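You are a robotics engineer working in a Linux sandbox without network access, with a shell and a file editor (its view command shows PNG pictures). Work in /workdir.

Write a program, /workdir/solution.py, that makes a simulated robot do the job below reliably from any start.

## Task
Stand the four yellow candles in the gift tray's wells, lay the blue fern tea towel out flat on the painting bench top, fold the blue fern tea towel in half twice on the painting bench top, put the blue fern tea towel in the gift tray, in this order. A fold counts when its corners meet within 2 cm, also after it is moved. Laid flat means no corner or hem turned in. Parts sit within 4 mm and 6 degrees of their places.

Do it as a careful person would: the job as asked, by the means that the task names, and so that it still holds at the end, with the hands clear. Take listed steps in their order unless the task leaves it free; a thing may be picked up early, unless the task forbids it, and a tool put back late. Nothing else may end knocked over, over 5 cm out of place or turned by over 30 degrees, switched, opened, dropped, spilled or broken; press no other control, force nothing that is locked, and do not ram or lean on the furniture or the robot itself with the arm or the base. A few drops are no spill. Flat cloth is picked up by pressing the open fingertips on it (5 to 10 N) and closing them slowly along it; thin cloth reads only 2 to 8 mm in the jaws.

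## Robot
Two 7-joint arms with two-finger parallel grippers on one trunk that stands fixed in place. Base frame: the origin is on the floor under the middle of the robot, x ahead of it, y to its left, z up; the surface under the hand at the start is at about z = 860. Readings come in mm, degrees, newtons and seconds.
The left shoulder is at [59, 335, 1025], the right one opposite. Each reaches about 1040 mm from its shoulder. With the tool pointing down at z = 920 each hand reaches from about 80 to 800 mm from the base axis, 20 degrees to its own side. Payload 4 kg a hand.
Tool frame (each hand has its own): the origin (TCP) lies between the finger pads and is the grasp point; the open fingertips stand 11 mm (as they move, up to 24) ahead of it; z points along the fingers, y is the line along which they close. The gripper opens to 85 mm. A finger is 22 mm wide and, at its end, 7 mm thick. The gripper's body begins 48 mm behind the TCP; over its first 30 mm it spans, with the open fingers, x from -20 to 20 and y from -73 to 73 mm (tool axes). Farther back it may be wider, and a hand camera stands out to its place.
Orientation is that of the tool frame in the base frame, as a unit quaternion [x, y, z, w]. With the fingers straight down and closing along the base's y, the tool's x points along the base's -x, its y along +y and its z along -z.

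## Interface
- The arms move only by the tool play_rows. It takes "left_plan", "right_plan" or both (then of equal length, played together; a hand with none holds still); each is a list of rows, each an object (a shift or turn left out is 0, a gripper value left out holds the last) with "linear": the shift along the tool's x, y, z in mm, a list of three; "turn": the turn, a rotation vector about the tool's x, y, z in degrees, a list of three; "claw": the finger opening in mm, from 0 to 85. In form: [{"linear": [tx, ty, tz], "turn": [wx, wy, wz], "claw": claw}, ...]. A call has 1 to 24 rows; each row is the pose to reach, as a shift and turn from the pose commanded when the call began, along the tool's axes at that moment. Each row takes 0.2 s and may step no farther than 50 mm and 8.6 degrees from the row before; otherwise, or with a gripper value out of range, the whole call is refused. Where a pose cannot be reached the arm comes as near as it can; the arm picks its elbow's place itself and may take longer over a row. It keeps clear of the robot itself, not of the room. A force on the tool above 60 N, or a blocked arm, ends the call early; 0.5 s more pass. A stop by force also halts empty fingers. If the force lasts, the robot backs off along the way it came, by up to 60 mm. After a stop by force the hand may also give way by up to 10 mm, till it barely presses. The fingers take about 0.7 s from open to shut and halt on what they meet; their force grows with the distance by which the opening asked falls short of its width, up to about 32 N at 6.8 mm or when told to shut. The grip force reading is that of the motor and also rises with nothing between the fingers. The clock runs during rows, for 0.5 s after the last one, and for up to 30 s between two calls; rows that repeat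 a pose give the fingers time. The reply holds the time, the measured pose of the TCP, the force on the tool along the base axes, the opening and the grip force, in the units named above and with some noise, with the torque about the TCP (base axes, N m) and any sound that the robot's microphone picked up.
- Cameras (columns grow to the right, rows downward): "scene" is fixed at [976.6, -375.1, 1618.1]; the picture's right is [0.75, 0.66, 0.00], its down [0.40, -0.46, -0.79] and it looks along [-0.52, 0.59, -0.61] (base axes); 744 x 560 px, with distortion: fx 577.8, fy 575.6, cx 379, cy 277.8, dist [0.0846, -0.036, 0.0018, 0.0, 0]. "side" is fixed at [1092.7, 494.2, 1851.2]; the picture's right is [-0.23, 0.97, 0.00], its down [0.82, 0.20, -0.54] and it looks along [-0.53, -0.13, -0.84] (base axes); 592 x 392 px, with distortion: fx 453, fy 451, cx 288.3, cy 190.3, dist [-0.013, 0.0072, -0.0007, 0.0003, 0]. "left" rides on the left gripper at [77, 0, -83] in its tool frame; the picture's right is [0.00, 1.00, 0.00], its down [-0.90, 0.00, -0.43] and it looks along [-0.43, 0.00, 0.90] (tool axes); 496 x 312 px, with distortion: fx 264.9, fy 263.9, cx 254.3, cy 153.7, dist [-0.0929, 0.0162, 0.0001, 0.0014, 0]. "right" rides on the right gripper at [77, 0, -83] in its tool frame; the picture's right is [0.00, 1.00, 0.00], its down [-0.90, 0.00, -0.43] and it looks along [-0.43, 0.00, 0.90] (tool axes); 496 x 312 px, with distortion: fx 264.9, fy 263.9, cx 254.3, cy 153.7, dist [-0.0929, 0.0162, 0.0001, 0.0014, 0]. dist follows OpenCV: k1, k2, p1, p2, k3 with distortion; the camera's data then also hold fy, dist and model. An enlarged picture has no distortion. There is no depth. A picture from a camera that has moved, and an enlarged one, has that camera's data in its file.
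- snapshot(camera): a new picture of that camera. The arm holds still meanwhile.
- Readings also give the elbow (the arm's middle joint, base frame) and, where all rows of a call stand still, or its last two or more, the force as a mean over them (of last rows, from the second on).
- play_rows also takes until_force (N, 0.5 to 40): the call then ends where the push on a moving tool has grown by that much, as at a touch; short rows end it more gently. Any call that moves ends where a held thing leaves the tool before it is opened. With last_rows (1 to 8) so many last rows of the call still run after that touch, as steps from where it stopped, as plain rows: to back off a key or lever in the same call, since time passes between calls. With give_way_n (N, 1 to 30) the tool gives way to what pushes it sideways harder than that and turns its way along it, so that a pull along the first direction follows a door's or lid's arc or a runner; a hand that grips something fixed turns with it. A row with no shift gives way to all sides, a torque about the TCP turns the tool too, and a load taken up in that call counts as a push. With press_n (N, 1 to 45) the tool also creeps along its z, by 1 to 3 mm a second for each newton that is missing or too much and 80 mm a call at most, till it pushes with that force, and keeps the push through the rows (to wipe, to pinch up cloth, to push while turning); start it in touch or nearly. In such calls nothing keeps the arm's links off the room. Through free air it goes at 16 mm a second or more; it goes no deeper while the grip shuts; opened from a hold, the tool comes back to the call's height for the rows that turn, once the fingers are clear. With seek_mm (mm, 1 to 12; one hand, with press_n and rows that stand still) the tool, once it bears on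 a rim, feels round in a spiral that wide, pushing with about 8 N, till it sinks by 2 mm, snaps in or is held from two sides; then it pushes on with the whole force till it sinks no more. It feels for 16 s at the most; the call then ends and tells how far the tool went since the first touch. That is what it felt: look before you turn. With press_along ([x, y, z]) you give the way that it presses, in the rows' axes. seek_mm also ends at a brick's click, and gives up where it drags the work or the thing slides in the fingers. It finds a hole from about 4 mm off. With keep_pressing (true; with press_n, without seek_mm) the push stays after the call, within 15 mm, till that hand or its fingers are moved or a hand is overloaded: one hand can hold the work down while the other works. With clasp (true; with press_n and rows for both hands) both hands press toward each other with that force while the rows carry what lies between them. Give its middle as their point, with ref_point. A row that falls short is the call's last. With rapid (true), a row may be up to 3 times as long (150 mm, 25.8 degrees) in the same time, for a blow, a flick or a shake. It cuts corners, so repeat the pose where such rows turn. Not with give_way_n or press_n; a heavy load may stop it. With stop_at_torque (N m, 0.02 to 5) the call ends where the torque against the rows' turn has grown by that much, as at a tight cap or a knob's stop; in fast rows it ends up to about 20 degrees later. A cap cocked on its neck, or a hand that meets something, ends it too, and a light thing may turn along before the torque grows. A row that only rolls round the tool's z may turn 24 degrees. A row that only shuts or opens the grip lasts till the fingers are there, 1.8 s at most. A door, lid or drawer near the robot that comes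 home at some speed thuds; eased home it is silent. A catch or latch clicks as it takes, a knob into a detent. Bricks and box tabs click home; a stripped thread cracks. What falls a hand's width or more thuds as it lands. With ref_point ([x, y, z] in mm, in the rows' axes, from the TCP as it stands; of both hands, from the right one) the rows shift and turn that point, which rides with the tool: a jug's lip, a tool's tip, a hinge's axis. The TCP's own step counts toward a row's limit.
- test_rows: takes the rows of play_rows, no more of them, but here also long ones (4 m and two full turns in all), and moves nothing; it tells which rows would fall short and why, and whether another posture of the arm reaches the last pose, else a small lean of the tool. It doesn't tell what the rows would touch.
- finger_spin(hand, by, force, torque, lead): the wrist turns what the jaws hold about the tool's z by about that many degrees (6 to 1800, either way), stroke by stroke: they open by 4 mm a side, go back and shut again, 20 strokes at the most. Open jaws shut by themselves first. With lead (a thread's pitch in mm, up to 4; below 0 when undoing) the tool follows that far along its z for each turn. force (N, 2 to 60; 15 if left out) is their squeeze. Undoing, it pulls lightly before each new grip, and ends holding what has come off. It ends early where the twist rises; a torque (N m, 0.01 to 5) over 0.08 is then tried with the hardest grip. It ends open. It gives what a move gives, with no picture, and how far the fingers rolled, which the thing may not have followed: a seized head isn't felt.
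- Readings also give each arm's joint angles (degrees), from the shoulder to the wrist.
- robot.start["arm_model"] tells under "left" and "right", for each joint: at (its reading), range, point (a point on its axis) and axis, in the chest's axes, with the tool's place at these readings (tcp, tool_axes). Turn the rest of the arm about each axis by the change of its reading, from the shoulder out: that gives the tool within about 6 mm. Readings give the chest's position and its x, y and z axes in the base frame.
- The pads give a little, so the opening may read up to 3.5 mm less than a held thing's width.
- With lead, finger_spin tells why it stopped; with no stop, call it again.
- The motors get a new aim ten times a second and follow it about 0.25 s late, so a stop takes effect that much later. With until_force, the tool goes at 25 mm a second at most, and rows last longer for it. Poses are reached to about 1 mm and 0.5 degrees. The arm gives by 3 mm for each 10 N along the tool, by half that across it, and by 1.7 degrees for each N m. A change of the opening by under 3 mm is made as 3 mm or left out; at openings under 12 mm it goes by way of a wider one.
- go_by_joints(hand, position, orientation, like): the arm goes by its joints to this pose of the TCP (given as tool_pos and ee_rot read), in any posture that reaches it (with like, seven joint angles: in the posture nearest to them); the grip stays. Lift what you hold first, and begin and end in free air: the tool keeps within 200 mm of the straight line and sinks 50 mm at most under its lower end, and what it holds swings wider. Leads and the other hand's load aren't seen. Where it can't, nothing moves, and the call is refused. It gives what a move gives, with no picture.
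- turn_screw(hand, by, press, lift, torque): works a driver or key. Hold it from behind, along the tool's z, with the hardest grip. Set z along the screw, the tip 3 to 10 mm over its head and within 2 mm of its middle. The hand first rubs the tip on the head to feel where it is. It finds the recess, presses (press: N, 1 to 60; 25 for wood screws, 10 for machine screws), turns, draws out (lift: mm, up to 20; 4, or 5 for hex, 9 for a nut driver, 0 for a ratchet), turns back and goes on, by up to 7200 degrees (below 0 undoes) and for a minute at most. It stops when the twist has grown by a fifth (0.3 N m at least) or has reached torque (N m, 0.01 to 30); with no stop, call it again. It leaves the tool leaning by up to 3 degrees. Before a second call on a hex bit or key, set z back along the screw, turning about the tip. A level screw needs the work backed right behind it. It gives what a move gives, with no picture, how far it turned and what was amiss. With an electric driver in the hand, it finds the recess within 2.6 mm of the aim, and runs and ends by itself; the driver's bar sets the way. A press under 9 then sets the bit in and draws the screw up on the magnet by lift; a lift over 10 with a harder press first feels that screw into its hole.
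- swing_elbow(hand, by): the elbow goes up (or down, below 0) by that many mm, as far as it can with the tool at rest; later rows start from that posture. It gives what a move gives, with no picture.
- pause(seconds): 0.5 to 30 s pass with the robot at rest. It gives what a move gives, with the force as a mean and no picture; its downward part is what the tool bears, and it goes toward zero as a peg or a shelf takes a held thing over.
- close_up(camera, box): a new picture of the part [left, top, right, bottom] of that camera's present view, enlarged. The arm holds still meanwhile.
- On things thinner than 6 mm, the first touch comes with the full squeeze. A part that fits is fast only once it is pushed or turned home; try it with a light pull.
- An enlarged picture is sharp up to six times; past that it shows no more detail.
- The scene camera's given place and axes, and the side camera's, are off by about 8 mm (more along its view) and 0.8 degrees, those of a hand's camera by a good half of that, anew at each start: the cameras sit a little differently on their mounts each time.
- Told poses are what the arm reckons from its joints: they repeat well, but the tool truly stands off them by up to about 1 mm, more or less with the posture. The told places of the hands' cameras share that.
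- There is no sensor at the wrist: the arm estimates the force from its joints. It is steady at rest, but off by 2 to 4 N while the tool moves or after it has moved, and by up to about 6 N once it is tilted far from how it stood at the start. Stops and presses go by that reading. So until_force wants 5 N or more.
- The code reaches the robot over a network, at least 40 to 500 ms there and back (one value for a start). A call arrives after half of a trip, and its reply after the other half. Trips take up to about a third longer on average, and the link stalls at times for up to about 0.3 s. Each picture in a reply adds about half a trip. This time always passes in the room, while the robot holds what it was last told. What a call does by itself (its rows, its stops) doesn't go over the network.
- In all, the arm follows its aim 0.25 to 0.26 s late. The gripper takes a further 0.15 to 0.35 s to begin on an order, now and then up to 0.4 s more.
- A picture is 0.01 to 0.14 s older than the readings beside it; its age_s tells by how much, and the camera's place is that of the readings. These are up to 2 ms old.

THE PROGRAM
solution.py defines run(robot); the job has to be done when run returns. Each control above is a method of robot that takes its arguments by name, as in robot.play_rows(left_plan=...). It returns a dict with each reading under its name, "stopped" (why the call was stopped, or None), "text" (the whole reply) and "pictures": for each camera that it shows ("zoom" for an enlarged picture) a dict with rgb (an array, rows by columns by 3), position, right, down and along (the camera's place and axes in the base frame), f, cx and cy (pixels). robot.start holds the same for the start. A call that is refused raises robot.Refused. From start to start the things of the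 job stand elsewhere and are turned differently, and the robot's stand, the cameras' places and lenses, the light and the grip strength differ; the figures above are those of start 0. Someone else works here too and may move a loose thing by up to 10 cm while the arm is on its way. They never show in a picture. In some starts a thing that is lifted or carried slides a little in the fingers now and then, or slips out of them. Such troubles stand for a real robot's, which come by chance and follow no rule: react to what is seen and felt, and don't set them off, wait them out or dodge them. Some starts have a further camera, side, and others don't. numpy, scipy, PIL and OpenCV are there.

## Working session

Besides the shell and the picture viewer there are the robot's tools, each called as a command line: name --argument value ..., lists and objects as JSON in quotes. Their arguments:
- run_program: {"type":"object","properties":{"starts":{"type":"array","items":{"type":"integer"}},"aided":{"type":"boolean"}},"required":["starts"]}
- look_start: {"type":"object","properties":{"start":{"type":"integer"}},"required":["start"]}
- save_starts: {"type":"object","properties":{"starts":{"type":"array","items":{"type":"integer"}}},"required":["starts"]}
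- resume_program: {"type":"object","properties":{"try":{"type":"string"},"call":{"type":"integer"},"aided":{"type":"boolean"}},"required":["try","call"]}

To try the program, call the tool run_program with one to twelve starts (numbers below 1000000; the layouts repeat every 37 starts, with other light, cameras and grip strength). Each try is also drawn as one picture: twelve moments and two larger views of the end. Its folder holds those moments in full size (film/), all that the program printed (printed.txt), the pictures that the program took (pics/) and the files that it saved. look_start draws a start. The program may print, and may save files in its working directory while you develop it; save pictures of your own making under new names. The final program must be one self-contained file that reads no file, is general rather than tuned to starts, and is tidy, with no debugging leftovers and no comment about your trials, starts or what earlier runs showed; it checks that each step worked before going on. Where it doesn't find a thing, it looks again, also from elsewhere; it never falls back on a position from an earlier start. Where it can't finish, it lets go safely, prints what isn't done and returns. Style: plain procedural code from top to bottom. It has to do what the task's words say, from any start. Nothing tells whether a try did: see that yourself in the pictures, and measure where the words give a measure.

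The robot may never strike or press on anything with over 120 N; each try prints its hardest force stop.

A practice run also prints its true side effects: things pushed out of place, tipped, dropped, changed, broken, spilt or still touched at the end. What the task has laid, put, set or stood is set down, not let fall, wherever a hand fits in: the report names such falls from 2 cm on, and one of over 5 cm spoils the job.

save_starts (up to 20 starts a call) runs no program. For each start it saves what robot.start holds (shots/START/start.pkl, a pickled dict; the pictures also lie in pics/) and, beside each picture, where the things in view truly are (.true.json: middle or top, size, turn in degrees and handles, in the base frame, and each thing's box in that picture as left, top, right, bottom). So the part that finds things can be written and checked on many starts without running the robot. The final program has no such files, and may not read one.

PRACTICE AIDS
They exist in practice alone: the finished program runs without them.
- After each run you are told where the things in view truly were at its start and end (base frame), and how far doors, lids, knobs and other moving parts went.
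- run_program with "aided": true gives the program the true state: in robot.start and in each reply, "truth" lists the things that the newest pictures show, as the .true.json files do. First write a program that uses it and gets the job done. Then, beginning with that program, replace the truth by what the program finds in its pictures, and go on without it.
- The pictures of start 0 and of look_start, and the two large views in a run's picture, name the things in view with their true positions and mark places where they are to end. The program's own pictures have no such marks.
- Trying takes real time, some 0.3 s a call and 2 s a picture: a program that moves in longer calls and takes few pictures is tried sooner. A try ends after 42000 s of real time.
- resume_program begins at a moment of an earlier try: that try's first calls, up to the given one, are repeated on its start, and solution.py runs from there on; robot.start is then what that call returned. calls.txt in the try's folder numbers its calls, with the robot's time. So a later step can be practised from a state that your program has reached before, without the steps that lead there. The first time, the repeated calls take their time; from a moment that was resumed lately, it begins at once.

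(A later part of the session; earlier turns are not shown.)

```bash
cd /workdir; cat src/a_motion.py src/b_camera.py
```

```text
from itertools import combinations

import cv2
import numpy as np
from scipy import ndimage
from scipy.optimize import least_squares
from scipy.spatial.transform import Rotation

HANDS = ("left", "right")
SHOULDER = {"left": np.array([60.0, 330.0, 1025.0]), "right": np.array([60.0, -330.0, 1025.0])}
SIDE = {"left": 1.0, "right": -1.0}
UPPER_ARM, FOREARM, WRIST_TO_TIP = 420.8, 314.4, 333.5
TIP = 24.0          # the shut fingertips stand this far ahead of the TCP
REACH = 716.0       # shoulder to wrist, with a margin
EYE = np.array([77.0, 0.0, -83.0])      # the hand camera, in the axes of its tool
FINGER_ROW = 0.64   # the fingers hide the hand camera's picture from this share of its height on
UP = np.array([0.0, 0.0, 1.0])

BENCH = 860.0
TRAY_FLOOR, RACK, TRAY_RIM = BENCH + 12.0, BENCH + 24.0, BENCH + 34.0      # the rack is the strip with the wells
WELL_RADIUS, WELL_PITCH = 19.0, 58.5
CANDLE_RADIUS, CANDLE_LENGTH = 17.5, 60.0

TOWEL_LENGTH, TOWEL_WIDTH = 380.0, 250.0
STRIPE = 19.0       # from a short hem to the middle of its white stripe
STEP = 1.25         # of the towel's map

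state = {}


class GiveUp(Exception):
    """The job cannot be carried on."""


class Setback(Exception):
    """A step went wrong and has to be begun again."""


# ---------------------------------------------------------------- poses and motion
# A pose is (tip, yaw, tilt): the point between the shut fingertips, the heading of the
# hand's camera side, and the lean of the fingers from straight down as an (x, y) vector.

def unit(v):
    v = np.asarray(v, float)
    return v / max(np.linalg.norm(v), 1e-9)


def heading(v):
    return float(np.degrees(np.arctan2(v[1], v[0])))


def along(angle):
    return np.array([np.cos(np.radians(angle)), np.sin(np.radians(angle))])


def wrap(angle):
    return (angle + 180.0) % 360.0 - 180.0


def at(xy, z):
    return np.array([xy[0], xy[1], z], float)


def azimuth(hand, point):
    return heading(np.asarray(point[:2]) - SHOULDER[hand][:2])


def swing(tilt):
    return Rotation.from_rotvec(np.radians([tilt[1], -tilt[0], 0.0])).as_matrix()


def tool_axes(yaw, tilt):
    c, s = along(yaw)
    return swing(tilt) @ np.array([[c, s, 0.0], [s, -c, 0.0], [0.0, 0.0, -1.0]])


def reachable(hand, tip, tilt):
    """Whether the arm, elbow up, holds the fingertips there with that lean."""
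    lean = np.radians(np.linalg.norm(tilt))
    fingers = at(unit(tilt) * np.sin(lean), -np.cos(lean))
    wrist = tip - WRIST_TO_TIP * fingers - SHOULDER[hand]
    span = np.linalg.norm(wrist)
    if not 275.0 < span < REACH:
        return False
    bend = np.arccos((FOREARM ** 2 + span ** 2 - UPPER_ARM ** 2) / (2 * FOREARM * span))
    rise = np.arcsin(wrist[2] / span) - bend
    forearm = at(unit(wrist[:2]) * np.cos(rise), np.sin(rise))
    return forearm @ fingers > np.cos(np.radians(111.0))


def within_reach(hand, tip, tilt):
    """The lean, increased away from the shoulder as far as the reach needs it."""
    away = along(azimuth(hand, tip))
    for extra in np.arange(0.0, 90.0, 0.5):
        if reachable(hand, tip, tilt + extra * away):
            return tilt + extra * away
    return tilt


def keep(reply):
    if "left_tool_pos" in reply:
        state["reading"] = reply
    return reply


def reading(hand, name):
    return np.array(state["reading"][hand + "_" + name], float)


def tool_frame(hand):
    return reading(hand, "tool_pos"), Rotation.from_quat(reading(hand, "ee_rot")).as_matrix()


def pose_of(hand):
    tcp, axes = tool_frame(hand)
    tip = tcp + TIP * axes[:, 2]
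    tilt = unit(axes[:2, 2]) * np.degrees(np.arccos(np.clip(-axes[2, 2], -1.0, 1.0)))
    yaw = heading((swing(tilt).T @ axes)[:2, 0])
    return tip, near_yaw(hand, tip, yaw), tilt


def near_yaw(hand, tip, yaw):
    """The same heading, counted so that the wrist never rolls through its limit."""
    return azimuth(hand, tip) + wrap(yaw - azimuth(hand, tip))


def row_to(hand, tip, axes, claw):
    tcp, now = tool_frame(hand)
    row = {"linear": (now.T @ (tip - TIP * axes[:, 2] - tcp)).round(2).tolist(),
           "turn": np.degrees(Rotation.from_matrix(now.T @ axes).as_rotvec()).round(2).tolist()}
    if claw is not None:
        row["claw"] = float(np.clip(claw, 0.0, 85.0))
    return row


def to(tip=None, yaw=None, tilt=None, claw=None):
    """A waypoint; what is left out stays as it is."""
    return tip, yaw, tilt, claw


def move(robot, paths, speed=240.0, **options):
    """Move one or both hands through waypoints, in step. Returns whether a touch that was asked for ended it."""
    paths = {hand: path if isinstance(path, list) else [path] for hand, path in paths.items()}
    now = {hand: pose_of(hand) for hand in paths}
    steps = {hand: [] for hand in paths}
    for index in range(max(len(path) for path in paths.values())):
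        goals, claws = {}, {}
        for hand, path in paths.items():
            tip, yaw, tilt, claws[hand] = path[index] if index < len(path) else to()
            tip = now[hand][0] if tip is None else np.asarray(tip, float)
            yaw = now[hand][1] if yaw is None else near_yaw(hand, tip, yaw)
            tilt = now[hand][2] if tilt is None else np.zeros(2) + tilt
            goals[hand] = tip, yaw, within_reach(hand, tip, tilt)
        count = max(1, *(int(np.ceil(np.linalg.norm(goals[h][0] - now[h][0]) / (0.2 * speed))) for h in paths))
        while True:
            legs = {hand: leg(hand, now[hand], goals[hand], count) for hand in paths}
            if all(small_steps(frames) for frames in legs.values()) or count > 80:
                break
            count += 1
        for hand in paths:
            steps[hand] += [(tip, axes, claws[hand]) for tip, axes in legs[hand][1:]]
        now = goals
    total = len(steps[next(iter(paths))])
    size = int(np.ceil(total / np.ceil(total / 24)))
    for first in range(0, total, size):
        plans = {hand + "_plan": [row_to(hand, *step) for step in steps[hand][first:first + size]] for hand in paths}
        stopped = keep(robot.play_rows(**plans, **options))["stopped"]
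        if stopped and "as was asked" in stopped:
            return True
        if stopped:
            raise Setback(stopped)
        for hand in paths:
            if np.linalg.norm(pose_of(hand)[0] - steps[hand][:first + size][-1][0]) > 16.0:
                raise Setback("the %s hand fell short" % hand)
    return False


def leg(hand, start, goal, count):
    frames = [(start[0], tool_axes(start[1], start[2]))]
    for k in range(1, count + 1):
        tip, yaw, tilt = (a + (b - a) * k / count for a, b in zip(start, goal))
        frames.append((tip, tool_axes(yaw, within_reach(hand, tip, tilt))))
    return frames


def small_steps(frames):
    for (tip_a, a), (tip_b, b) in zip(frames, frames[1:]):
        turn = np.degrees(np.arccos(np.clip((np.trace(a.T @ b) - 1) / 2, -1.0, 1.0)))
        if turn > 7.7 or np.linalg.norm(tip_b - TIP * b[:, 2] - tip_a + TIP * a[:, 2]) > 46.0:
            return False
    return True


def roll(robot, yaws):
    """Roll the hands about their own axes to these headings; quicker than a general turn."""
    turns = {hand: pose_of(hand)[1] - near_yaw(hand, pose_of(hand)[0], yaw) for hand, yaw in yaws.items()}
    roll_by(robot, turns)


def roll_by(robot, turns):
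    count = int(np.ceil(max(abs(turn) for turn in turns.values()) / 23.0))
    if count:
        keep(robot.play_rows(**{hand + "_plan": [{"turn": [0.0, 0.0, turn * k / count]} for k in range(1, count + 1)]
                                for hand, turn in turns.items()}))


def unwind_wrists(robot):
    """Bring both wrist rolls to the middle of their range."""
    roll_by(robot, {hand: -reading(hand, "joint angles")[6] * SIDE[hand] for hand in HANDS})


def rise(robot, hands, height):
    """Take the hands straight up to this height over the bench, where they are lower."""
    paths = {hand: to(at(pose_of(hand)[0], BENCH + height)) for hand in hands if pose_of(hand)[0][2] < BENCH + height - 5.0}
    if paths:
        move(robot, paths)


def parked(hand):
    return to([260.0, 680.0 * SIDE[hand], BENCH + 320.0], 40.0 * SIDE[hand], 0.0, 85.0)


def other(hand):
    return HANDS[1 - HANDS.index(hand)]


def grip(robot, hands, opening, **options):
    rows = [{"claw": float(opening)}]
    keep(robot.play_rows(**{hand + "_plan": rows for hand in hands}, **options))


def touch_down(robot, hand, lowest):
    """Lower the hand gently till it, or what it holds, bears on something. Returns the fingertips' height."""
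    move(robot, {hand: to(at(pose_of(hand)[0], lowest))}, speed=13.0, until_force=6.5)
    return pose_of(hand)[0][2]


# ---------------------------------------------------------------- the hand cameras

def lens(picture, error):
    """A picture with its camera's place and axes, corrected by the mounting error (shift, turn)."""
    axes = np.array([picture["right"], picture["down"], picture["along"]], float).T
    return {"rgb": picture["rgb"],
            "origin": np.array(picture["position"], float) + axes @ error[:3],
            "axes": axes @ Rotation.from_rotvec(np.radians(error[3:6])).as_matrix(),
            "matrix": np.array([[picture["f"], 0.0, picture["cx"]],
                                [0.0, picture.get("fy", picture["f"]), picture["cy"]], [0.0, 0.0, 1.0]]),
            "dist": np.array(picture.get("dist", [0.0] * 5), float)}


def project(view, points):
    """The pixels (column, row) at which these points are seen."""
    local = (np.asarray(points, float) - view["origin"]) @ view["axes"]
    depth = np.maximum(local[..., 2], 1e-3)
    x, y = local[..., 0] / depth, local[..., 1] / depth
    k1, k2, p1, p2 = view["dist"][:4]
    r2 = np.minimum(x * x + y * y, 2.5)
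    gain = 1.0 + k1 * r2 + k2 * r2 * r2
    bent = np.stack([x * gain + 2 * p1 * x * y + p2 * (r2 + 2 * x * x),
                     y * gain + p1 * (r2 + 2 * y * y) + 2 * p2 * x * y], -1)
    return bent * np.diag(view["matrix"])[:2] + view["matrix"][:2, 2]


def rays(view, pixels):
    flat = cv2.undistortPoints(np.asarray(pixels, float).reshape(-1, 1, 2), view["matrix"], view["dist"])[:, 0]
    directions = np.column_stack([flat, np.ones(len(flat))]) @ view["axes"].T
    return directions / np.linalg.norm(directions, axis=1, keepdims=True)


def on_plane(view, pixels, z):
    directions = rays(view, pixels)
    return view["origin"] + directions * ((z - view["origin"][2]) / directions[:, 2:])


def grid(centre, half, z, step):
    """Points on a level plane; the first index runs along x and the second along y."""
    half = np.zeros(2) + half
    x, y = (centre[k] + np.arange(-half[k], half[k] + step / 2, step) for k in (0, 1))
    return np.stack(np.broadcast_arrays(x[:, None], y[None, :], float(z)), -1)


def sample(view, image, points):
    """What the image of this view holds at a grid of points; 0 outside the picture."""
    pixels = np.clip(project(view, points), -9.0, 9999.0).astype(np.float32)
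    return cv2.remap(image, pixels[..., 0], pixels[..., 1], cv2.INTER_LINEAR)


def viewpoint(hand, target, distance, yaw=0.0, slant=0.0):
    """A waypoint from which the hand's camera sees the target, clear of the fingers."""
    away = along(azimuth(hand, target))
    for slant in np.arange(slant, 60.0, 3.0):
        eye = target + distance * at(-away * np.sin(np.radians(slant)), np.cos(np.radians(slant)))
        tilt = 17.0 * along(yaw) + slant * away
        tip = eye + tool_axes(yaw, tilt) @ (TIP * UP - EYE)
        if reachable(hand, tip, tilt):
            break
    return to(tip, yaw, tilt, 85.0)


def snapshot(robot, hand):
    return lens(keep(robot.snapshot(camera=hand))["pictures"][hand], state["error"][hand])


def close_up(robot, hand, target, half):
    """An enlarged picture of the square round the target."""
    tcp, axes = tool_frame(hand)
    view = dict(state["lens"][hand], origin=tcp + axes @ EYE, axes=axes @ state["lens"][hand]["axes"])
    rows, columns = view["rgb"].shape[:2]
    pixels = project(view, grid(target, half, target[2], 2 * np.min(half) / 4)).reshape(-1, 2)
    low, high = pixels.min(0), pixels.max(0)
    size = np.array([columns, rows]) * np.clip(np.max((high - low) / [columns, rows]), 1 / 6, 0.95)
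    low = np.clip((low + high - size) / 2, 0.0, [columns, rows] - size)
    reply = keep(robot.close_up(camera=hand, box=np.concatenate([low, low + size]).astype(int).tolist()))
    return lens(reply["pictures"]["zoom"], state["error"][hand])


def learn_lenses(robot):
    """Keep each hand camera's data in the axes of its tool."""
    state["error"] = {hand: np.zeros(6) for hand in HANDS}
    state["lens"] = {}
    for hand in HANDS:
        view = lens(robot.start["pictures"][hand], state["error"][hand])
        state["lens"][hand] = dict(view, axes=tool_frame(hand)[1].T @ view["axes"])


def matches(first, second, points):
    """Pixels of the same small marks in two views, found on the plane of these points."""
    images, seen = [], np.ones(points.shape[:2], np.uint8)
    for view in (first, second):
        grey = np.log(view["rgb"][..., 0].astype(np.float32) + 30.0)
        free = np.ones(grey.shape, np.uint8)
        free[int(FINGER_ROW * len(free)):] = 0
        seen &= sample(view, free, points)
        detail = sample(view, grey, points)
        detail = cv2.GaussianBlur(detail, (0, 0), 1.2) - cv2.GaussianBlur(detail, (0, 0), 8.0)
        images.append((128.0 + 120.0 * np.tanh(3.0 * detail)).astype(np.uint8))
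    distinct = cv2.cornerMinEigenVal(images[0], 9) > 2e-4
    marks = cv2.goodFeaturesToTrack(images[0], 200, 0.001, 9, mask=cv2.erode(seen, np.ones((21, 21))) & distinct, blockSize=9)
    pairs = []
    if marks is not None:
        there = cv2.calcOpticalFlowPyrLK(*images, marks, None, winSize=(17, 17), maxLevel=2)[0]
        back = cv2.calcOpticalFlowPyrLK(*images[::-1], there, None, winSize=(17, 17), maxLevel=2)[0]
        for a, b, c in zip(marks[:, 0], there[:, 0], back[:, 0]):
            if np.linalg.norm(c - a) < 0.3 and np.linalg.norm(b - a) < 30.0:
                patches = [cv2.getRectSubPix(image, (17, 17), p.tolist()) for image, p in zip(images, (a, b))]
                if cv2.matchTemplate(*patches, cv2.TM_CCOEFF_NORMED)[0, 0] > 0.85:
                    pairs.append([[a[1], a[0], 0.0], [b[1], b[0], 0.0]])
    places = points[0, 0] + np.reshape(pairs, (-1, 2, 3)) * (points[1, 0, 0] - points[0, 0, 0])
    return project(first, places[:, 0]), project(second, places[:, 1])


def mounting_error(pictures, error, level, pair_up):
    """The error of a hand camera's mounting that brings the marks of all pictures together on a level plane."""
    for scale in (6.0, 0.7):
        views = [lens(picture, error) for picture in pictures]
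        pairs = [(i, j, *pair_up(views[i], views[j])) for i, j in combinations(range(len(views)), 2)]

        def misses(guess):
            views = [lens(picture, guess) for picture in pictures]
            gaps = [(on_plane(views[i], a, level) - on_plane(views[j], b, level))[:, :2].ravel()
                    for i, j, a, b in pairs if len(a)]
            return np.concatenate(gaps + [np.tile(guess / [40.0, 40.0, 80.0, 5.0, 5.0, 5.0], 10)])

        error = least_squares(misses, error, loss="cauchy", f_scale=scale).x
    return error


def calibrate(robot, hand, target, pair_up, shifts=()):
    """Look at the target with the hand turned both ways, and from beside it, to learn how its camera sits."""
    pictures = []
    for yaw, shift in [(65.0, 0.0), *((0.0, shift) for shift in shifts), (-65.0, 0.0)]:
        move(robot, {hand: viewpoint(hand, target + [0.0, shift, 0.0], 330.0, yaw + azimuth(hand, target) / 2)})
        pictures.append(keep(robot.snapshot(camera=hand))["pictures"][hand])
    state["error"][hand] = mounting_error(pictures, state["error"][hand], target[2], pair_up)
```

```bash
cd /workdir; cat src/c_see.py src/d_candles.py src/e_cloth.py
```

```text
# ---------------------------------------------------------------- colours

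def tones(view):
    """Each pixel's red, green and blue as logarithms, less those of the wood in the same picture."""
    colour = np.log(cv2.GaussianBlur(view["rgb"].astype(np.float32), (0, 0), 0.6) + 8.0)
    warmth = colour[..., 0] - colour[..., 2]
    wood = (warmth > 0.35) & (warmth < 1.0) & (colour[..., 0] > 4.5) & (colour[..., 0] - colour[..., 1] < 0.45)
    usual = np.median(colour[wood], 0) if wood.sum() > 500 else np.log([188.0, 150.0, 100.0])
    return np.moveaxis(colour - usual.astype(np.float32), -1, 0)


def yellow(view):
    red, green, blue = tones(view)
    return ((green - blue > 0.33) & (red - green < 0.2) & (red > -1.1)).astype(np.float32)


def blue(view):
    red, _, blue = tones(view)
    return (blue - red > 0.95).astype(np.float32)


def disc(radius):
    steps = np.arange(-np.ceil(radius), np.ceil(radius) + 1)
    return (np.hypot(steps[:, None], steps) <= radius).astype(np.uint8)


# ---------------------------------------------------------------- finding the wells and the candles

def hollowness(view, points):
    """How much each point looks like the middle of an empty well: an orange rim, darker within on all sides."""
    step = points[1, 0, 0] - points[0, 0, 0]
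    red, green, _ = tones(view)
    light, orange = sample(view, red + 2.0, points) - 2.0, sample(view, red - green, points)
    offsets = grid((0.0, 0.0), np.ceil(25.0 / step) * step, 0.0, step)
    radius, bearing = np.linalg.norm(offsets, axis=2), np.arctan2(offsets[..., 1], offsets[..., 0])
    spread = 0.7 + 0.5 * step
    outer, inner = (np.exp(-((radius - WELL_RADIUS - sign * 1.2 * spread) / spread) ** 2) for sign in (1.0, -1.0))

    def mean(image, weights):
        return cv2.filter2D(image, -1, weights / weights.sum())

    sides = [np.cos(bearing - side) > 0.8 for side in np.radians(np.arange(0, 360, 60))]
    drops = np.sort([mean(light, outer * side) - mean(light, inner * side) for side in sides], axis=0)
    likely = (mean(light, outer) > -0.4) & (mean(light, radius < 10.0) > -0.8)
    likely &= mean(orange, outer) > np.maximum(mean(orange, radius < 10.0) + 0.01, -0.01)
    return likely * np.mean(np.minimum(drops[:3 if step > 1.0 else 6], 0.5), axis=0)


def find_wells(view, near, half=260.0):
    """The middles of the four wells and which of them are empty; None where their row does not show."""
    step = 1.5
    points = grid(near, half, RACK, step)
    empty = np.clip(hollowness(view, points) / 0.12, 0.0, 1.0)
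    tops = sample(view, yellow(view), points + UP * (TRAY_FLOOR + CANDLE_LENGTH - RACK))
    filled = cv2.filter2D(tops, -1, disc(14.0 / step) / disc(14.0 / step).sum())
    either = cv2.dilate(np.maximum(empty, 0.7 * filled ** 2), disc(2.0)) + 0.1 * empty
    spots = np.concatenate([np.argwhere(empty > 0.7), 3 * np.argwhere(filled[::3, ::3] > 0.95)])[:2000]
    if not len(spots):
        return None
    rows = np.array([[(k - slot) * WELL_PITCH / step * along(angle) for k in range(4)]
                     for angle in np.arange(-90.0, 90.0, 1.5) for slot in range(4)])
    cells = np.clip(spots[:, None, None] + np.round(rows).astype(int), 0, np.array(either.shape) - 1)
    scores = either[cells[..., 0], cells[..., 1]]
    scores = scores.sum(2) * (scores.min(2) > 0.5)
    spot, row = np.unravel_index(scores.argmax(), scores.shape)
    if scores[spot, row] == 0.0:
        return None
    wells = points[tuple(cells[spot, row].T)]
    free = filled[tuple(cells[spot, row].T)] < 0.6
    for k in np.flatnonzero(free):
        wells[k] = well_middle(view, wells[k])[0]
    return wells, free


def well_middle(view, guess):
    """The middle of the empty well near this guess, and how plainly it shows."""
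    points = grid(guess, 34.0, RACK, 0.5)
    score = hollowness(view, points)[50:-50, 50:-50]
    best = np.unravel_index(score.argmax(), score.shape)
    return points[50:-50, 50:-50][best], score[best]


def same_wells(first, second, near):
    """Pixels of the wells in two views."""
    for view in (first, second):
        if "wells" not in view:
            view["wells"] = (find_wells(view, near, 150.0) or [[]])[0]
    pairs = [(a, b) for a in first["wells"] for b in second["wells"] if np.linalg.norm(a - b) < 25.0]
    return tuple(project(view, np.reshape(pairs, (-1, 2, 3))[:, k]) for k, view in enumerate((first, second)))


def candle_spots(view, near, half=420.0):
    """Rough places of all that is yellow and of a candle's width."""
    step = 2.0
    points = grid(near, half, BENCH + 40.0, step)
    mask = (sample(view, yellow(view), points) > 0.5).astype(np.uint8)
    depth = cv2.distanceTransform(mask, cv2.DIST_L2, 5) * step
    blobs = ndimage.label(mask)[0]
    spots = []
    for blob in np.unique(blobs[depth > 11.0]):
        inside = np.where(blobs == blob, depth, 0.0)
        if inside.max() > 27.0 or (blobs == blob).sum() * step ** 2 > 9000.0:
            continue
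        while inside.max() > 11.0:
            peak = points[np.unravel_index(inside.argmax(), inside.shape)]
            spots.append(points[(inside > inside.max() - 3.0) & (np.linalg.norm(points - peak, axis=2) < 26.0)].mean(0))
            inside[np.linalg.norm(points - spots[-1], axis=2) < 38.0] = 0.0
    return spots


def candle_rims(middle, axis):
    """Points round both ends of a candle."""
    across = unit(np.cross(axis, [0.6, 0.0, 0.8] if abs(axis[2]) > 0.9 else UP))
    ring = np.array([along(angle) for angle in range(0, 360, 10)]) @ [across, np.cross(axis, across)]
    return np.concatenate([middle + CANDLE_RADIUS * ring + end * axis * CANDLE_LENGTH / 2 for end in (-1.0, 1.0)])


def fit_candle(view, near):
    """The middle and the axis (toward the wick) of the candle nearest to this point, or None."""
    blobs, count = ndimage.label(cv2.morphologyEx(yellow(view), cv2.MORPH_OPEN, disc(3.0)))
    shapes = [np.argwhere(blobs == blob)[:, ::-1] for blob in range(1, count + 1)]
    shapes = [shape for shape in shapes if len(shape) > 400]
    if not shapes:
        return None
    shape = min(shapes, key=lambda pixels: np.linalg.norm(pixels - project(view, near), axis=1).min())
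    directions = np.array([along(angle) for angle in range(0, 360, 15)])
    extent = (shape @ directions.T).max(0)
    pixel = np.linalg.norm(near - view["origin"]) / view["matrix"][0, 0]
    flat = on_plane(view, shape[::7], BENCH + CANDLE_RADIUS)[:, :2]
    lengthwise = heading(np.linalg.eigh(np.cov(flat.T))[1][:, 1])
    fits = []
    for upright, z in ((True, BENCH + 4.0 + CANDLE_LENGTH / 2), (False, BENCH + CANDLE_RADIUS)):

        def placed(guess):
            return at(guess, z), UP if upright else at(along(guess[2]), 0.0)

        def misses(guess):
            outline = (project(view, candle_rims(*placed(guess))) @ directions.T).max(0)
            return np.append((outline - extent) * pixel + guess[3], guess[3])

        fit = least_squares(misses, [*flat.mean(0), lengthwise, 0.0], loss="soft_l1")
        fits.append((np.sqrt(np.mean(fit.fun ** 2)), *placed(fit.x)))
    miss, middle, axis = min(fits, key=lambda fit: fit[0])
    if miss > 3.0:
        return None
    if axis[2] < 0.5 and wick_shows(view, middle, -axis) > wick_shows(view, middle, axis):
        axis = -axis
    return middle, axis


def wick_shows(view, middle, axis):
    """How plainly a pale thread stands out from this end of a lying candle."""
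    out, across = np.meshgrid(np.arange(32.5, 37.0, 0.5), np.arange(-7.0, 7.1, 0.4), indexing="ij")
    points = middle + out[..., None] * axis + across[..., None] * np.cross(UP, axis)
    pale = sample(view, tones(view)[2], points).mean(0)
    return np.max(pale[8:-8] - np.maximum(pale[:-16], pale[16:]))


# ---------------------------------------------------------------- the first look round

def survey(robot):
    """Look over the bench with both hands for the tray's wells and the towel."""
    for x, y in ((570.0, 430.0), (570.0, 200.0), (520.0, 750.0), (750.0, 430.0)):
        targets = {hand: np.array([x, y * SIDE[hand], BENCH]) for hand in HANDS}
        move(robot, {hand: viewpoint(hand, target, 520.0) for hand, target in targets.items()})
        for hand, target in targets.items():
            view = snapshot(robot, hand)
            found = None if "wells" in state else find_wells(view, target, (240.0, 450.0))
            if found is not None:
                state["wells"] = found[0]
            cloth = towel_points(view, target, (300.0, 500.0))
            if len(cloth) > len(state.get("towel", [])):
                state["towel"] = cloth
        if "wells" in state and "towel" in state:
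            return
    raise GiveUp("the %s was not found" % ("towel" if "wells" in state else "tray"))


def towel_points(view, near, half):
    """Points of the largest blue thing in view, if it is large enough to be the towel."""
    step = 3.0
    points = grid(near, half, BENCH + 10.0, step)
    mask = cv2.morphologyEx(sample(view, blue(view), points), cv2.MORPH_CLOSE, disc(3.0)) > 0.5
    blobs = ndimage.label(mask)[0]
    sizes = np.bincount(blobs[mask], minlength=1)
    return points[mask & (blobs == sizes.argmax()) & (sizes.max() * step ** 2 > 6000.0)]


# ---------------------------------------------------------------- the candles

def tray_axes():
    """The middle of the row of wells, the way along it (away from the robot) and the way to the towel's place."""
    wells = state["wells"]
    row = unit(wells[3] - wells[0])
    row *= np.sign(row[0])
    across = np.cross(UP, row)
    return wells.mean(0), row, across * np.sign(across @ state["tray side"])


def look_at_tray(robot, hand):
    """A view of the tray and what lies before it, and which wells are empty. Follows the tray if it has moved."""
    middle, row, across = tray_axes()
    for shift, distance in ((-60.0, 440.0), (0.0, 350.0), (0.0, 540.0), (120.0, 500.0), (-180.0, 500.0)):
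        rise(robot, [hand], 110.0)
        move(robot, {hand: viewpoint(hand, middle + shift * across + 15.0 * row, distance, heading(row))})
        view = snapshot(robot, hand)
        found = find_wells(view, middle)
        if found is not None:
            state["wells"] = found[0]
            return view, found[1]
    raise GiveUp("the tray's wells were not found again")


def loose_candles(view, free):
    middle = tray_axes()[0]
    spots = [spot for spot in candle_spots(view, middle)
             if all(np.linalg.norm((spot - well)[:2]) > 26.0 for well in state["wells"][~free])]
    return sorted(spots, key=lambda spot: abs((spot - middle) @ tray_axes()[2]))


def find_candle(robot, hand, spot):
    """Look straight down on the candle at this spot. Returns its middle and its axis."""
    for _ in range(3):
        spot = at(spot, BENCH + 30.0)
        rise(robot, [hand], 110.0)
        move(robot, {hand: viewpoint(hand, spot, 240.0, heading(tray_axes()[1]))})
        candle = fit_candle(close_up(robot, hand, spot, 65.0), spot)
        if candle is None:
            break
        if np.linalg.norm((candle[0] - spot)[:2]) < 20.0:
            return candle
        spot = candle[0]
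    raise Setback("no candle shows there")


def holds_candle(hand):
    return 29.5 < reading(hand, "finger_gap") < 40.0 and reading(hand, "grasp_force") > 8.0


def take_candle(robot, hand, middle, axis, others, floor=BENCH + 8.0):
    """Take a candle that stands on this floor by its top, or a lying one near its wick."""
    upright = axis[2] > 0.5
    if upright:
        def room(yaw):
            fingers = [middle[:2] + side * 33.0 * along(yaw + 90.0) for side in (-1.0, 1.0)]
            return min([42.0] + [np.linalg.norm(finger - spot[:2]) for finger in fingers for spot in others])

        yaw = max(heading(tray_axes()[1]) + np.array([0.0, 20.0, -20.0, 45.0, -45.0, 70.0, -70.0, 90.0]), key=room)
        tip, tilt = at(middle, floor + 26.0), np.zeros(2)
    else:
        yaw = heading(axis)
        tip, tilt = at(middle + 12.0 * axis, BENCH + 18.0), -6.0 * along(yaw)
    move(robot, {hand: to(at(tip, BENCH + 100.0), yaw, tilt, 54.0)})
    view = snapshot(robot, hand)
    if sample(view, yellow(view), middle + 0.7 * (candle_rims(middle, axis)[None] - middle)).mean() < 0.85:
        raise Setback("the candle has been moved")
    move(robot, {hand: to(tip, yaw, tilt)}, speed=100.0)
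    if not upright:
        move(robot, {hand: to(at(tip, touch_down(robot, hand, BENCH - 2.0) + 3.0))})
    grip(robot, [hand], 26.0)
    if not holds_candle(hand):
        raise Setback("the candle was missed")


def free_spot(hand, others):
    """A bare place before the tray that the hand reaches both lying level and pointing down."""
    middle, row, across = tray_axes()
    tray = middle + 93.0 * across + grid((0.0, 0.0), 120.0, 0.0, 30.0).reshape(-1, 3) @ [row, across, UP]
    things = np.concatenate([tray, state["towel"][::20], np.reshape(others, (-1, 3))])[:, :2]

    def worth(spot):
        lane = spot[:2] - np.arange(-20.0, 320.0, 20.0)[:, None] * along(azimuth(hand, spot))
        room = np.linalg.norm(lane[:, None] - things, axis=2).min()
        depth, distance = (spot - middle) @ row, (middle - spot) @ across
        margin = min(depth + 130.0, 290.0 - depth, distance - 80.0, 480.0 - distance - max(depth - 180.0, 0.0))
        return min(room, 2.0 * margin, 120.0) - 0.03 * abs(distance - 200.0)

    return max((at(SHOULDER[hand][:2] + reach * along(angle), BENCH) for reach in (590.0, 625.0, 660.0)
                for angle in np.arange(-80.0, 80.0, 2.0)), key=worth)


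def stand_up(robot, hand, others):
    """Stand the lying candle that the hand holds on a bare part of the bench. Returns that place."""
    spot = free_spot(hand, others)
    yaw = azimuth(hand, spot)
    tip = at(spot[:2] + 16.0 * along(yaw), BENCH + 40.0)
    move(robot, {hand: [to(at(pose_of(hand)[0], BENCH + 90.0)), to(tip + 55.0 * UP, yaw, 0.0),
                        to(tip + 55.0 * UP, yaw, 82.0 * along(yaw)), to(tip + 20.0 * UP)]})
    touch_down(robot, hand, tip[2] - 6.0)
    grip(robot, [hand], 52.0)
    move(robot, {hand: [to(pose_of(hand)[0] + 25.0 * UP, claw=70.0), to(tip + 100.0 * UP), to(tip + 130.0 * UP, yaw, 0.0)]})
    return spot


def put_in_well(robot, hand, well):
    """Stand the held candle in this well."""
    _, row, across = tray_axes()
    yaw = heading(row)
    move(robot, {hand: [to(at(pose_of(hand)[0], BENCH + 115.0)), to(at(well - 55.0 * row, BENCH + 115.0), yaw, 0.0)]})
    well, shows = well_middle(close_up(robot, hand, well, 45.0), well)
    if shows < 0.08:
        raise Setback("the well has been moved")

    def lower(ahead, aside):
        place, here = at(well + ahead * row + aside * across, RACK + 44.0), pose_of(hand)[0]
        height = max(here[2], place[2])
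        move(robot, {hand: [to(at(here, height)), to(at(place, height)), to(place, yaw, 0.0)]}, speed=100.0)
        if not holds_candle(hand):
            raise Setback("the candle slipped out")
        return touch_down(robot, hand, TRAY_FLOOR + 18.0)

    if lower(0.0, 0.0) > TRAY_FLOOR + 31.0:
        # The rack beside the well tells how far the candle stands out from the fingers.
        rack = lower(0.0, 11.0)
        trials = [(0.0, 0.0), (2.5, 0.0), (-2.5, 0.0), (0.0, 2.2), (0.0, -2.2), (5.0, 0.0), (-5.0, 0.0), (7.5, 0.0), (-7.5, 0.0)]
        if not any(lower(*trial) < rack - 7.0 for trial in trials):
            raise Setback("the candle does not go into its well")
    grip(robot, [hand], 48.0)


def put_candle_aside(robot, hand, others):
    """After a setback: set down what the hand still holds, and draw the hand away."""
    if holds_candle(hand):
        spot = free_spot(hand, others)
        move(robot, {hand: [to(at(pose_of(hand)[0], BENCH + 120.0)), to(at(spot, BENCH + 120.0), azimuth(hand, spot), 0.0),
                            to(at(spot, BENCH + 50.0))]})
        touch_down(robot, hand, BENCH)
    grip(robot, [hand], 54.0)
    rise(robot, [hand], 130.0)


def stand_candles(robot):
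    middle = state["wells"].mean(0)
    state["tray side"] = unit(middle - state["towel"].mean(0))
    hand = state["tray hand"] = min(HANDS, key=lambda hand: np.linalg.norm(middle - SHOULDER[hand]))
    move(robot, {other(hand): parked(other(hand))})
    calibrate(robot, hand, middle, lambda a, b: same_wells(a, b, middle), shifts=(120.0, -120.0))
    failed = []
    for _ in range(20):
        view, free = look_at_tray(robot, hand)
        if not free.any():
            return
        spots = loose_candles(view, free)
        for shift in ((130.0, -220.0), (-60.0, -260.0), (60.0, 200.0), (250.0, 0.0)):
            if not spots:
                move(robot, {hand: viewpoint(hand, tray_axes()[0] + np.array(shift) @ tray_axes()[1:], 480.0)})
                spots = loose_candles(snapshot(robot, hand), free)
        if not spots:
            break
        spot = min(spots, key=lambda spot: sum(np.linalg.norm(spot - place) < 25.0 for place in failed))
        others = [place for place in spots if place is not spot] + list(state["wells"][~free])
        try:
            middle, axis = find_candle(robot, hand, spot)
            take_candle(robot, hand, middle, axis, others)
            if axis[2] < 0.5:
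                middle, axis = find_candle(robot, hand, stand_up(robot, hand, others))
                if axis[2] < 0.5:
                    raise Setback("the candle did not stay standing")
                take_candle(robot, hand, middle, axis, others, BENCH)
            put_in_well(robot, hand, min(state["wells"][free], key=lambda well: np.linalg.norm(well - middle)))
        except Setback as setback:
            print("Beginning a candle again:", setback)
            failed.append(spot)
            put_candle_aside(robot, hand, others)
    raise GiveUp("%d of the wells stayed empty" % free.sum())


# ---------------------------------------------------------------- seeing the towel

def towel_map(view, near, half, level=BENCH + 2.0):
    """The towel seen from straight above: the points of the map, where the cloth is, and where it is white."""
    points = grid(near, half, level, STEP)
    red, _, blue = tones(view)
    cool, light = sample(view, blue - red, points), sample(view, red + 3.0, points) - 3.0
    dyed = cool > 0.7
    sure = cv2.morphologyEx((cool > 0.95).astype(np.uint8), cv2.MORPH_CLOSE, disc(8.0 / STEP))
    blobs = ndimage.label(sure)[0]
    sure = (sure > 0) & (blobs == np.bincount(blobs[sure > 0], minlength=1).argmax())
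    rim = cv2.dilate(sure.astype(np.uint8), disc(2.5 / STEP)) > 0
    cloth = ndimage.binary_fill_holes(rim & dyed | rim & (cool > 0.3) & (light > -0.2) | sure & (cool > 0.3))
    return points, cloth, cloth & (cool < 1.0) & (light > -0.5)


def towel_corners(points, cloth, white):
    """Corners that lie clear on the bench, best first, each told by its square outline and the hem's stripe.

    A corner holds its place, the ways along its long and its short hem, and a score up to 1."""
    kinds = [kind.astype(np.float32) for kind in (cloth & ~white, white, ~cloth)]
    patches = [(0, 3.0, 11.0, 3.0, 24.0, 1.0), (1, STRIPE - 2.0, STRIPE + 2.0, 3.0, 26.0, 1.0),
               (0, STRIPE + 8.0, STRIPE + 20.0, 4.0, 26.0, 1.0), (2, -11.0, -3.0, -3.0, 24.0, 0.8), (2, -3.0, 34.0, -11.0, -3.0, 0.8)]
    offsets = grid((0.0, 0.0), 50.0, 0.0, STEP)[..., :2]
    best, ways = np.zeros(cloth.shape, np.float32), np.zeros(cloth.shape + (2, 2))
    for angle in np.arange(0.0, 360.0, 10.0):
        for turn in (-90.0, 90.0):
            u, v = offsets @ along(angle), offsets @ along(angle + turn)
            score = 1.0
            for kind, u0, u1, v0, v1, weight in patches:
                patch = ((u >= u0) & (u <= u1) & (v >= v0) & (v <= v1)).astype(np.float32)
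                score = score * (1.0 - weight + weight * cv2.filter2D(kinds[kind], -1, patch / patch.sum()))
            ways[score > best] = along(angle), along(angle + turn)
            best = np.maximum(best, score)
    corners = []
    while best.max() > 0.12 and len(corners) < 6:
        peak = np.unravel_index(best.argmax(), best.shape)
        corners.append({"place": points[peak][:2], "long": ways[peak][0], "short": ways[peak][1], "score": float(best[peak])})
        best[np.linalg.norm(points - points[peak], axis=2) < 32.0] = 0.0
    return corners
```

```bash
cd /workdir; cat dev/dbg.py dev/e8.py dev/e6.py dev/off.py dev/mont.py dev/summ2.py; ls runs
```

```text
import time
STARTS={(356, 410, 1201): 0, (373, -49, 1204): 1, (342, 158, 1208): 2, (390, 449, 1128): 3, (408, 476, 1140): 4, (344, 150, 1204): 5, (417, 194, 1164): 6, (414, 199, 1158): 7, (416, 196, 1108): 8, (385, 252, 1168): 9, (361, 105, 1165): 10, (271, 609, 1189): 11, (386, 250, 1155): 12, (432, 157, 1141): 13, (356, 292, 1175): 14, (325, 435, 1208): 15, (370, 70, 1182): 16, (391, 242, 1142): 17, (401, 226, 1145): 18, (357, 118, 1157): 19, (376, 264, 1151): 20, (352, 296, 1201): 21, (433, 154, 1114): 22, (387, 247, 1187): 23, (296, 589, 1198): 24, (367, 82, 1176): 25, (342, 422, 1199): 26, (335, 546, 1154): 27, (354, 128, 1196): 28, (332, 177, 1213): 29, (454, 432, 1127): 30, (411, 486, 1161): 31, (444, 313, 1112): 32, (366, 279, 1212): 33, (420, 187, 1160): 34, (334, 174, 1194): 35, (309, 214, 1210): 36}
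T0=time.time()
def which(robot):
    p=np.array(robot.start['left_tool_pos'])
    return STARTS[min(STARTS,key=lambda k:np.linalg.norm(p-k))]
def log(*a):
    with open('log.txt','a') as f: print('[%.1f/%.0f]'%(state['reading']['t'],time.time()-T0),*a,file=f)
def brief(tag,hs=HANDS):
    log(tag,*["| %s %s F%s gap %.1f gf %.1f"%(h[0],pose_of(h)[0].round(1).tolist(),reading(h,'force').tolist(),reading(h,'finger_gap'),reading(h,'grasp_force')) for h in hs])
_keep=keep
def keep(r):
    if r.get('truth'):
        for t in r['truth']:
            if 'votive' not in t['name']: state.setdefault('truth',{})[t['name']+('_top' if 'top' in t else '')]=t
        state['truth_all']=r['truth']
    r=_keep(r)
    if r.get('stopped') and 'as was asked' not in r['stopped']: log('STOP',r['stopped'][:90])
    return r
def snap(robot,c): return keep(robot.snapshot(camera=c))['pictures'][c]
def tw(): return state['truth']['blue fern tea towel']
def tcorners(robot,cam='scene'):
    if cam: snap(robot,cam)
    t=tw(); log('corners',np.array(t['own_corners'],int).tolist(),'open',t['lies_open'],'top',t['top_z']); return np.array(t['own_corners'])
def zoom(robot,P,cam='side',half=50):
    p=robot.start['pictures'][cam]
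    d=np.array(P,float)-p['position']; z=d@p['along']; u=p['f']*(d@p['right'])/z+p['cx']; v=p['f']*(d@p['down'])/z+p['cy']
    H,W=p['rgb'].shape[:2]; hv=half*H/W
    u=np.clip(u,half,W-half);v=np.clip(v,hv,H-hv)
    return keep(robot.close_up(camera=cam,box=[int(u-half),int(v-hv),int(u+half),int(v+hv)]))['pictures']['zoom']
def fmt(x):
    if isinstance(x,np.ndarray): return str(np.round(x,2 if np.abs(x).max(initial=0)<=1.01 else 1).tolist()) if x.size<=16 else '<%s>'%(x.shape,)
    if isinstance(x,(float,np.floating)): return '%.2f'%x
    if isinstance(x,dict): return '{'+','.join('%s:%s'%(k,fmt(v)) for k,v in x.items())+'}' if 'rgb' not in x else 'view'
    if isinstance(x,(list,tuple)): return '('+','.join(fmt(v) for v in x[:8])+')'
    if callable(x) or hasattr(x,'play_rows'): return ''
    return str(x)
def trace(*names,args=False,hands=False):
    for n in names:
        def mk(n,f):
            def w(*a,**k):
                r=f(*a,**k)
                log(n,*([fmt(list(a)),fmt(k)] if args else []),'->',fmt(r))
                if hands:
                    hs=[h for h in HANDS if any(isinstance(x,(str,list,tuple,dict)) and (h==x if isinstance(x,str) else any(isinstance(y,str) and y==h for y in x)) for x in a)]
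                    brief('   ',hs)
                return r
            return w
        globals()[n]=mk(n,globals()[n])
_move=move
def move(robot,paths,*a,**k):
    try: return _move(robot,paths,*a,**k)
    except Setback as e:
        if 'fell' in str(e): log('SHORT',fmt(paths)); brief('  ')
        raise
_print=print
def print(*a,**k):
    if 'file' in k: return _print(*a,**k)
    log('PRINT',*[str(x)[:110] for x in a])
def tcandles(tag='true'):
    log(tag,[(c['centre'],c['tilt']) for c in state.get('truth_all',[]) if 'votive' in c['name']])
trace('find_candle','free_spot','put_in_well','loose_candles','mounting_error')
trace('take_candle','touch_down','stand_up','grip',hands=True)
_l=look_at_tray
def look_at_tray(robot,hand):
    r=_l(robot,hand); log('wells',fmt(state['wells'][:,:2]),r[1]); tcandles(); return r
def run(robot):
    keep(robot.start); learn_lenses(robot); unwind_wrists(robot)
    try:
        survey(robot); log('survey',fmt(state['wells']),fmt(state['towel'].mean(0)))
        stand_candles(robot)
    except GiveUp as e: print(e)
ZT=860.
def lean_for(hand,xy,yaw,z=15):
    sg=1 if abs(wrap(yaw-azimuth(hand,xy)))<90 else -1
    for lean in range(0,46,2):
        if reachable(hand,at(xy,ZT+z),sg*lean*along(yaw)): return sg*lean
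    return 45*sg
def good_yaw(hand,xy,line):
    return line if abs(wrap(line-azimuth(hand,xy)))<=90 else line+180
def place(xy,yaw,lean,z):
    s=np.sign(lean)*min(abs(lean)/8,1)
    return to(at(xy+along(yaw)*8*s*np.cos(np.radians(lean)),ZT+z+11*np.sin(np.radians(abs(lean)))),yaw,lean*along(yaw))
def claw(w,c): return w[:3]+(c,)
def pinch(robot,tg,gap,press=7):
    log('pinch',{h:(t[0].round().tolist(),round(t[1]),t[2]) for h,t in tg.items()},gap)
    w=move(robot,{h:[claw(place(*t,80),gap),place(*t,15),place(*t,3)] for h,t in tg.items()})
    keep(robot.play_rows(**{h+'_plan':[{},{},{},{'claw':0}] for h in tg},press_n=press))
    brief('pinched',list(tg))
def unpinch(robot,hs,gap,press=6):
    if press: keep(robot.play_rows(**{h+'_plan':[{},{},{},{'claw':gap}] for h in hs},press_n=press))
    else: keep(robot.play_rows(**{h+'_plan':[{'claw':gap},{}] for h in hs}))
    brief('opened',list(hs))
def run(robot):
    keep(robot.start); s=which(robot)
    b=np.array(state['truth']['painting bench top_top']['top'][:2])
    k=[11,13,17,21,24,31,32,34].index(s); var=k%4
    unwind_wrists(robot)
    Q=np.array(tw()['own_corners']); c=np.array(tw()['centre'])
    yc=np.clip(0,b[1]-600,b[1]-320); xe=b[0]-430
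    park=lambda h: to([330,SHOULDER[h][1]*1.3,1100],0,0)
    def look(x=170):
        hs={h:[to(pose_of(h)[0]+[0,0,70])] for h in HANDS if pose_of(h)[0][2]<950}
        hs.setdefault('right',[to()]).append(to([xe+x,yc,1150],0,25*along(azimuth('right',[xe+x,yc])),85))
        hs.setdefault('left',[to()]).append(park('left'))
        move(robot,hs); return tcorners(robot,'right')[:,:2]
    move(robot,{'left':park('left')})
    d=unit(c[:2]-Q[2,:2]); g=Q[2,:2]+d*24; yaw=good_yaw('right',g,heading(d))
    pinch(robot,{'right':(g,yaw,lean_for('right',g,yaw))},36)
    e=np.array([xe+230,yc+170])
    move(robot,{'right':[to(at(g,ZT+70)),place(e,45,lean_for('right',e,45),60),place(e,45,lean_for('right',e,45),3)]})
    unpinch(robot,['right'],55)
    for rep in range(2):
        Q=look(); c=np.array(tw()['centre'])
        if rep and tw()['lies_open']>0.93: break
        tg={}
        for h,i in (('left',2),('right',1)):
            d=unit(c[:2]-Q[i]); g=Q[i]+d*22; yaw=good_yaw(h,g,heading(d)); 
            if abs(lean_for(h,g,yaw))>16: yaw=0
            tg[h]=(g,yaw,lean_for(h,g,yaw))
        pinch(robot,tg,(26,34)[k//4])
        Y={h:(0 if tg[h][1]==0 else sg*40) for h,sg in (('left',1),('right',-1))}
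        def both(x,w,z): return {h:to([x,yc+sg*w/2,z],Y[h],0) for h,sg in (('left',1),('right',-1))}
        def seq(*ps): return {h:[p[h] for p in ps] for h in HANDS}
        w=move(robot,seq({h:to(at(tg[h][0],ZT+70)) for h in HANDS},both(xe+100,320,ZT+260))); brief('up %s'%w)
        for W in (335,345,355):
            w=move(robot,seq(both(xe+100,W,ZT+260),both(xe+100,W,ZT+260))); brief('W %s'%W)
        W=345
        fin=lambda z:{h:place(np.array([xe+265,yc+sg*W/2]),Y[h],lean_for(h,[xe+265,yc+sg*W/2],Y[h]),z) for h,sg in (('left',1),('right',-1))}
        w=move(robot,seq(both(xe-40,W,ZT+280),both(xe-40,W,ZT+110),both(xe+30,W,ZT+60),fin(35),fin(3)),speed=200); brief('laid %s'%w)
        tcorners(robot)
        unpinch(robot,HANDS,60)
    Q=look() if rep and tw()['lies_open']<=0.93 else Q
    log('FOLD1 var',var)
    ex=unit((Q[1]+Q[2]-Q[0]-Q[3])); ey=np.array([-ex[1],ex[0]]); a0=heading(ex)
    tg={};fin={}
    for h,i,j,sg in (('left',2,3,1),('right',1,0,-1)):
        if var in(0,1): dx,dy,yaw,gap=12,22,a0,30
        elif var==2: dx,dy,yaw,gap=16,16,a0+45*sg,30
        else: dx,dy,yaw,gap=6,16,a0-90*sg,36
        g=Q[i]-ex*dx-sg*ey*dy; tg[h]=(g,yaw,lean_for(h,g,yaw))
        e=Q[j]+ex*dx-sg*ey*dy+(ex*18 if var==3 else 0)
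        fin[h]=(e,yaw+90*sg if var==2 else yaw,55 if var==0 else 0)
    pinch(robot,tg,gap)
    for h in HANDS: snap(robot,h)
    P={h:[] for h in HANDS}
    for h in HANDS:
        g,y0,l0=tg[h]; e,y1,l1=fin[h]
        for t,z in ((0.08,45),(0.3,90),(0.55,100),(0.8,70),(1,25),(1,4)):
            P[h].append(place(g+(e-g)*t,y0+(y1-y0)*t,l0+(l1-l0)*t,z))
    move(robot,P,speed=150); brief('folded'); tcorners(robot,None); zoom(robot,[xe+60,yc+150,880],'side',55); tcorners(robot,None)
    unpinch(robot,HANDS,45,(0,5)[k//4] if var else 0)
    Q=look(100)
    log('FOLD2 var',k%2)
    A=(Q[0]+Q[1])/2; B=(Q[2]+Q[3])/2; ey=unit(B-A); ex=np.array([ey[1],-ey[0]]); a0=heading(ey)
    if k%2==0: g=A+ex*55+ey*12; e=B+ex*55-ey*12; yaw=a0; gap=36; l0,l1=30,-20
    else: g=A+ex*55+ey*8; e=B+ex*55-ey*26; yaw=a0-90; gap=40; l0=l1=0
    pinch(robot,{'right':(g,yaw,l0)},gap); snap(robot,'right')
    P=[place(g+(e-g)*t,yaw,l0+(l1-l0)*t,z) for t,z in ((0.06,50),(0.25,120),(0.5,150),(0.75,110),(1,30),(1,8))]
    move(robot,{'right':P[:3]},speed=180); zoom(robot,[xe+60,yc,940],'side',70); tcorners(robot,None)
    move(robot,{'right':P[3:]},speed=150); zoom(robot,[xe+60,yc+150,880],'side',55); tcorners(robot,None)
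    unpinch(robot,['right'],50,(0,5)[k//4])
    Q=look(100)
import glob,json,sys,os,numpy as np,cv2
src=''.join(open(f).read() for f in sorted(glob.glob('/workdir/src/[a-y]*.py')))
exec(compile(src,'src','exec'),globals())
def loadpic(path):
    p=json.load(open(path.replace('.png','.json')))
    p['rgb']=cv2.imread(path)[...,::-1].copy(); return p
from mont import mont
def pics(d,suffix=''): return [f for f in sorted(glob.glob(d+'/pics/*'+suffix+'.png')) if '/000_' not in f]
def lab(i,t):
    i=np.ascontiguousarray(i); cv2.putText(i,t,(3,14),0,0.45,(0,0,0),3);cv2.putText(i,t,(3,14),0,0.45,(255,255,0),1); return i
def save(ims,cols,w=None,f='/workdir/view/a.png'): cv2.imwrite(f,mont(ims,cols,w)[...,::-1])
import sys,cv2,numpy as np
def mont(ims,cols,w=None):
    ims=[cv2.imread(i) if isinstance(i,str) else i for i in ims]
    if w: ims=[cv2.resize(i,(w,int(i.shape[0]*w/i.shape[1])),interpolation=cv2.INTER_AREA if w<i.shape[1] else cv2.INTER_CUBIC) for i in ims]
    H=max(i.shape[0] for i in ims);W=max(i.shape[1] for i in ims)
    rows=(len(ims)+cols-1)//cols
    o=np.zeros((rows*H,cols*W,3),np.uint8)
    for k,i in enumerate(ims):
        o[k//cols*H:k//cols*H+i.shape[0],k%cols*W:k%cols*W+i.shape[1]]=i
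    return o
if __name__=='__main__':
    out,cols,w=sys.argv[1],int(sys.argv[2]),int(sys.argv[3])
    ims=[]
    for f in sys.argv[4:]:
        i=cv2.imread(f)
        if w: i=cv2.resize(i,(w,int(i.shape[0]*w/i.shape[1])),interpolation=cv2.INTER_AREA if w<i.shape[1] else cv2.INTER_CUBIC)
        lab='/'.join([p for p in f.split('/') if p!='pics'][-2:])[-28:]
        cv2.putText(i,lab,(3,14),0,0.45,(0,0,0),3);cv2.putText(i,lab,(3,14),0,0.45,(0,255,255),1)
        ims.append(i)
    cv2.imwrite(out,mont(ims,cols))
import json,pickle,glob,numpy as np
def truth(s):
    th={}
    for f in glob.glob(f'/workdir/shots/{s}/pics/*.true.json'):
        for t in json.load(open(f))['things']:
            k=(t['name'],tuple(t.get('centre',t.get('top'))))
            th[k]=t
    return [th[k] for k in sorted(th)]
if __name__=='__main__':
  for s in range(37):
    st=pickle.load(open(f'shots/{s}/start.pkl','rb'))
    th=truth(s)
    b=[t for t in th if t['name']=='painting bench top'][0]
    tr=[t for t in th if t['name']=='gift tray' and 'top' in t][0]
    tw=[t for t in th if 'towel' in t['name']][0]
    o=np.array(b['top'])
    cs=[t for t in th if 'votive' in t['name']]
    print(s,'bench',o[:2].astype(int),b['yaw'],'tray',(np.array(tr['top'])-o)[:2].astype(int),tr['yaw'],'towel',np.array(tw['centre'][:2],int),(np.array(tw['centre'])-o)[:2].astype(int),'|',' '.join(f"{(np.array(c['centre'])-o)[:2].astype(int)}{'L%d'%c['yaw'] if c['tilt']>45 else ''}" for c in cs))
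003_start4
004_start4
005_start11
005_start15
005_start21
005_start30
006_start4
007_start4
008_start1
008_start10
008_start13
008_start14
008_start2
008_start20
008_start22
008_start26
008_start30
008_start36
008_start5
008_start8
009_start11
009_start13
009_start17
009_start21
009_start24
009_start31
009_start32
009_start34
010_start0
010_start1
010_start19
010_start2
010_start27
010_start29
010_start33
010_start4
011_start0
011_start1
011_start19
011_start2
011_start27
011_start4
```

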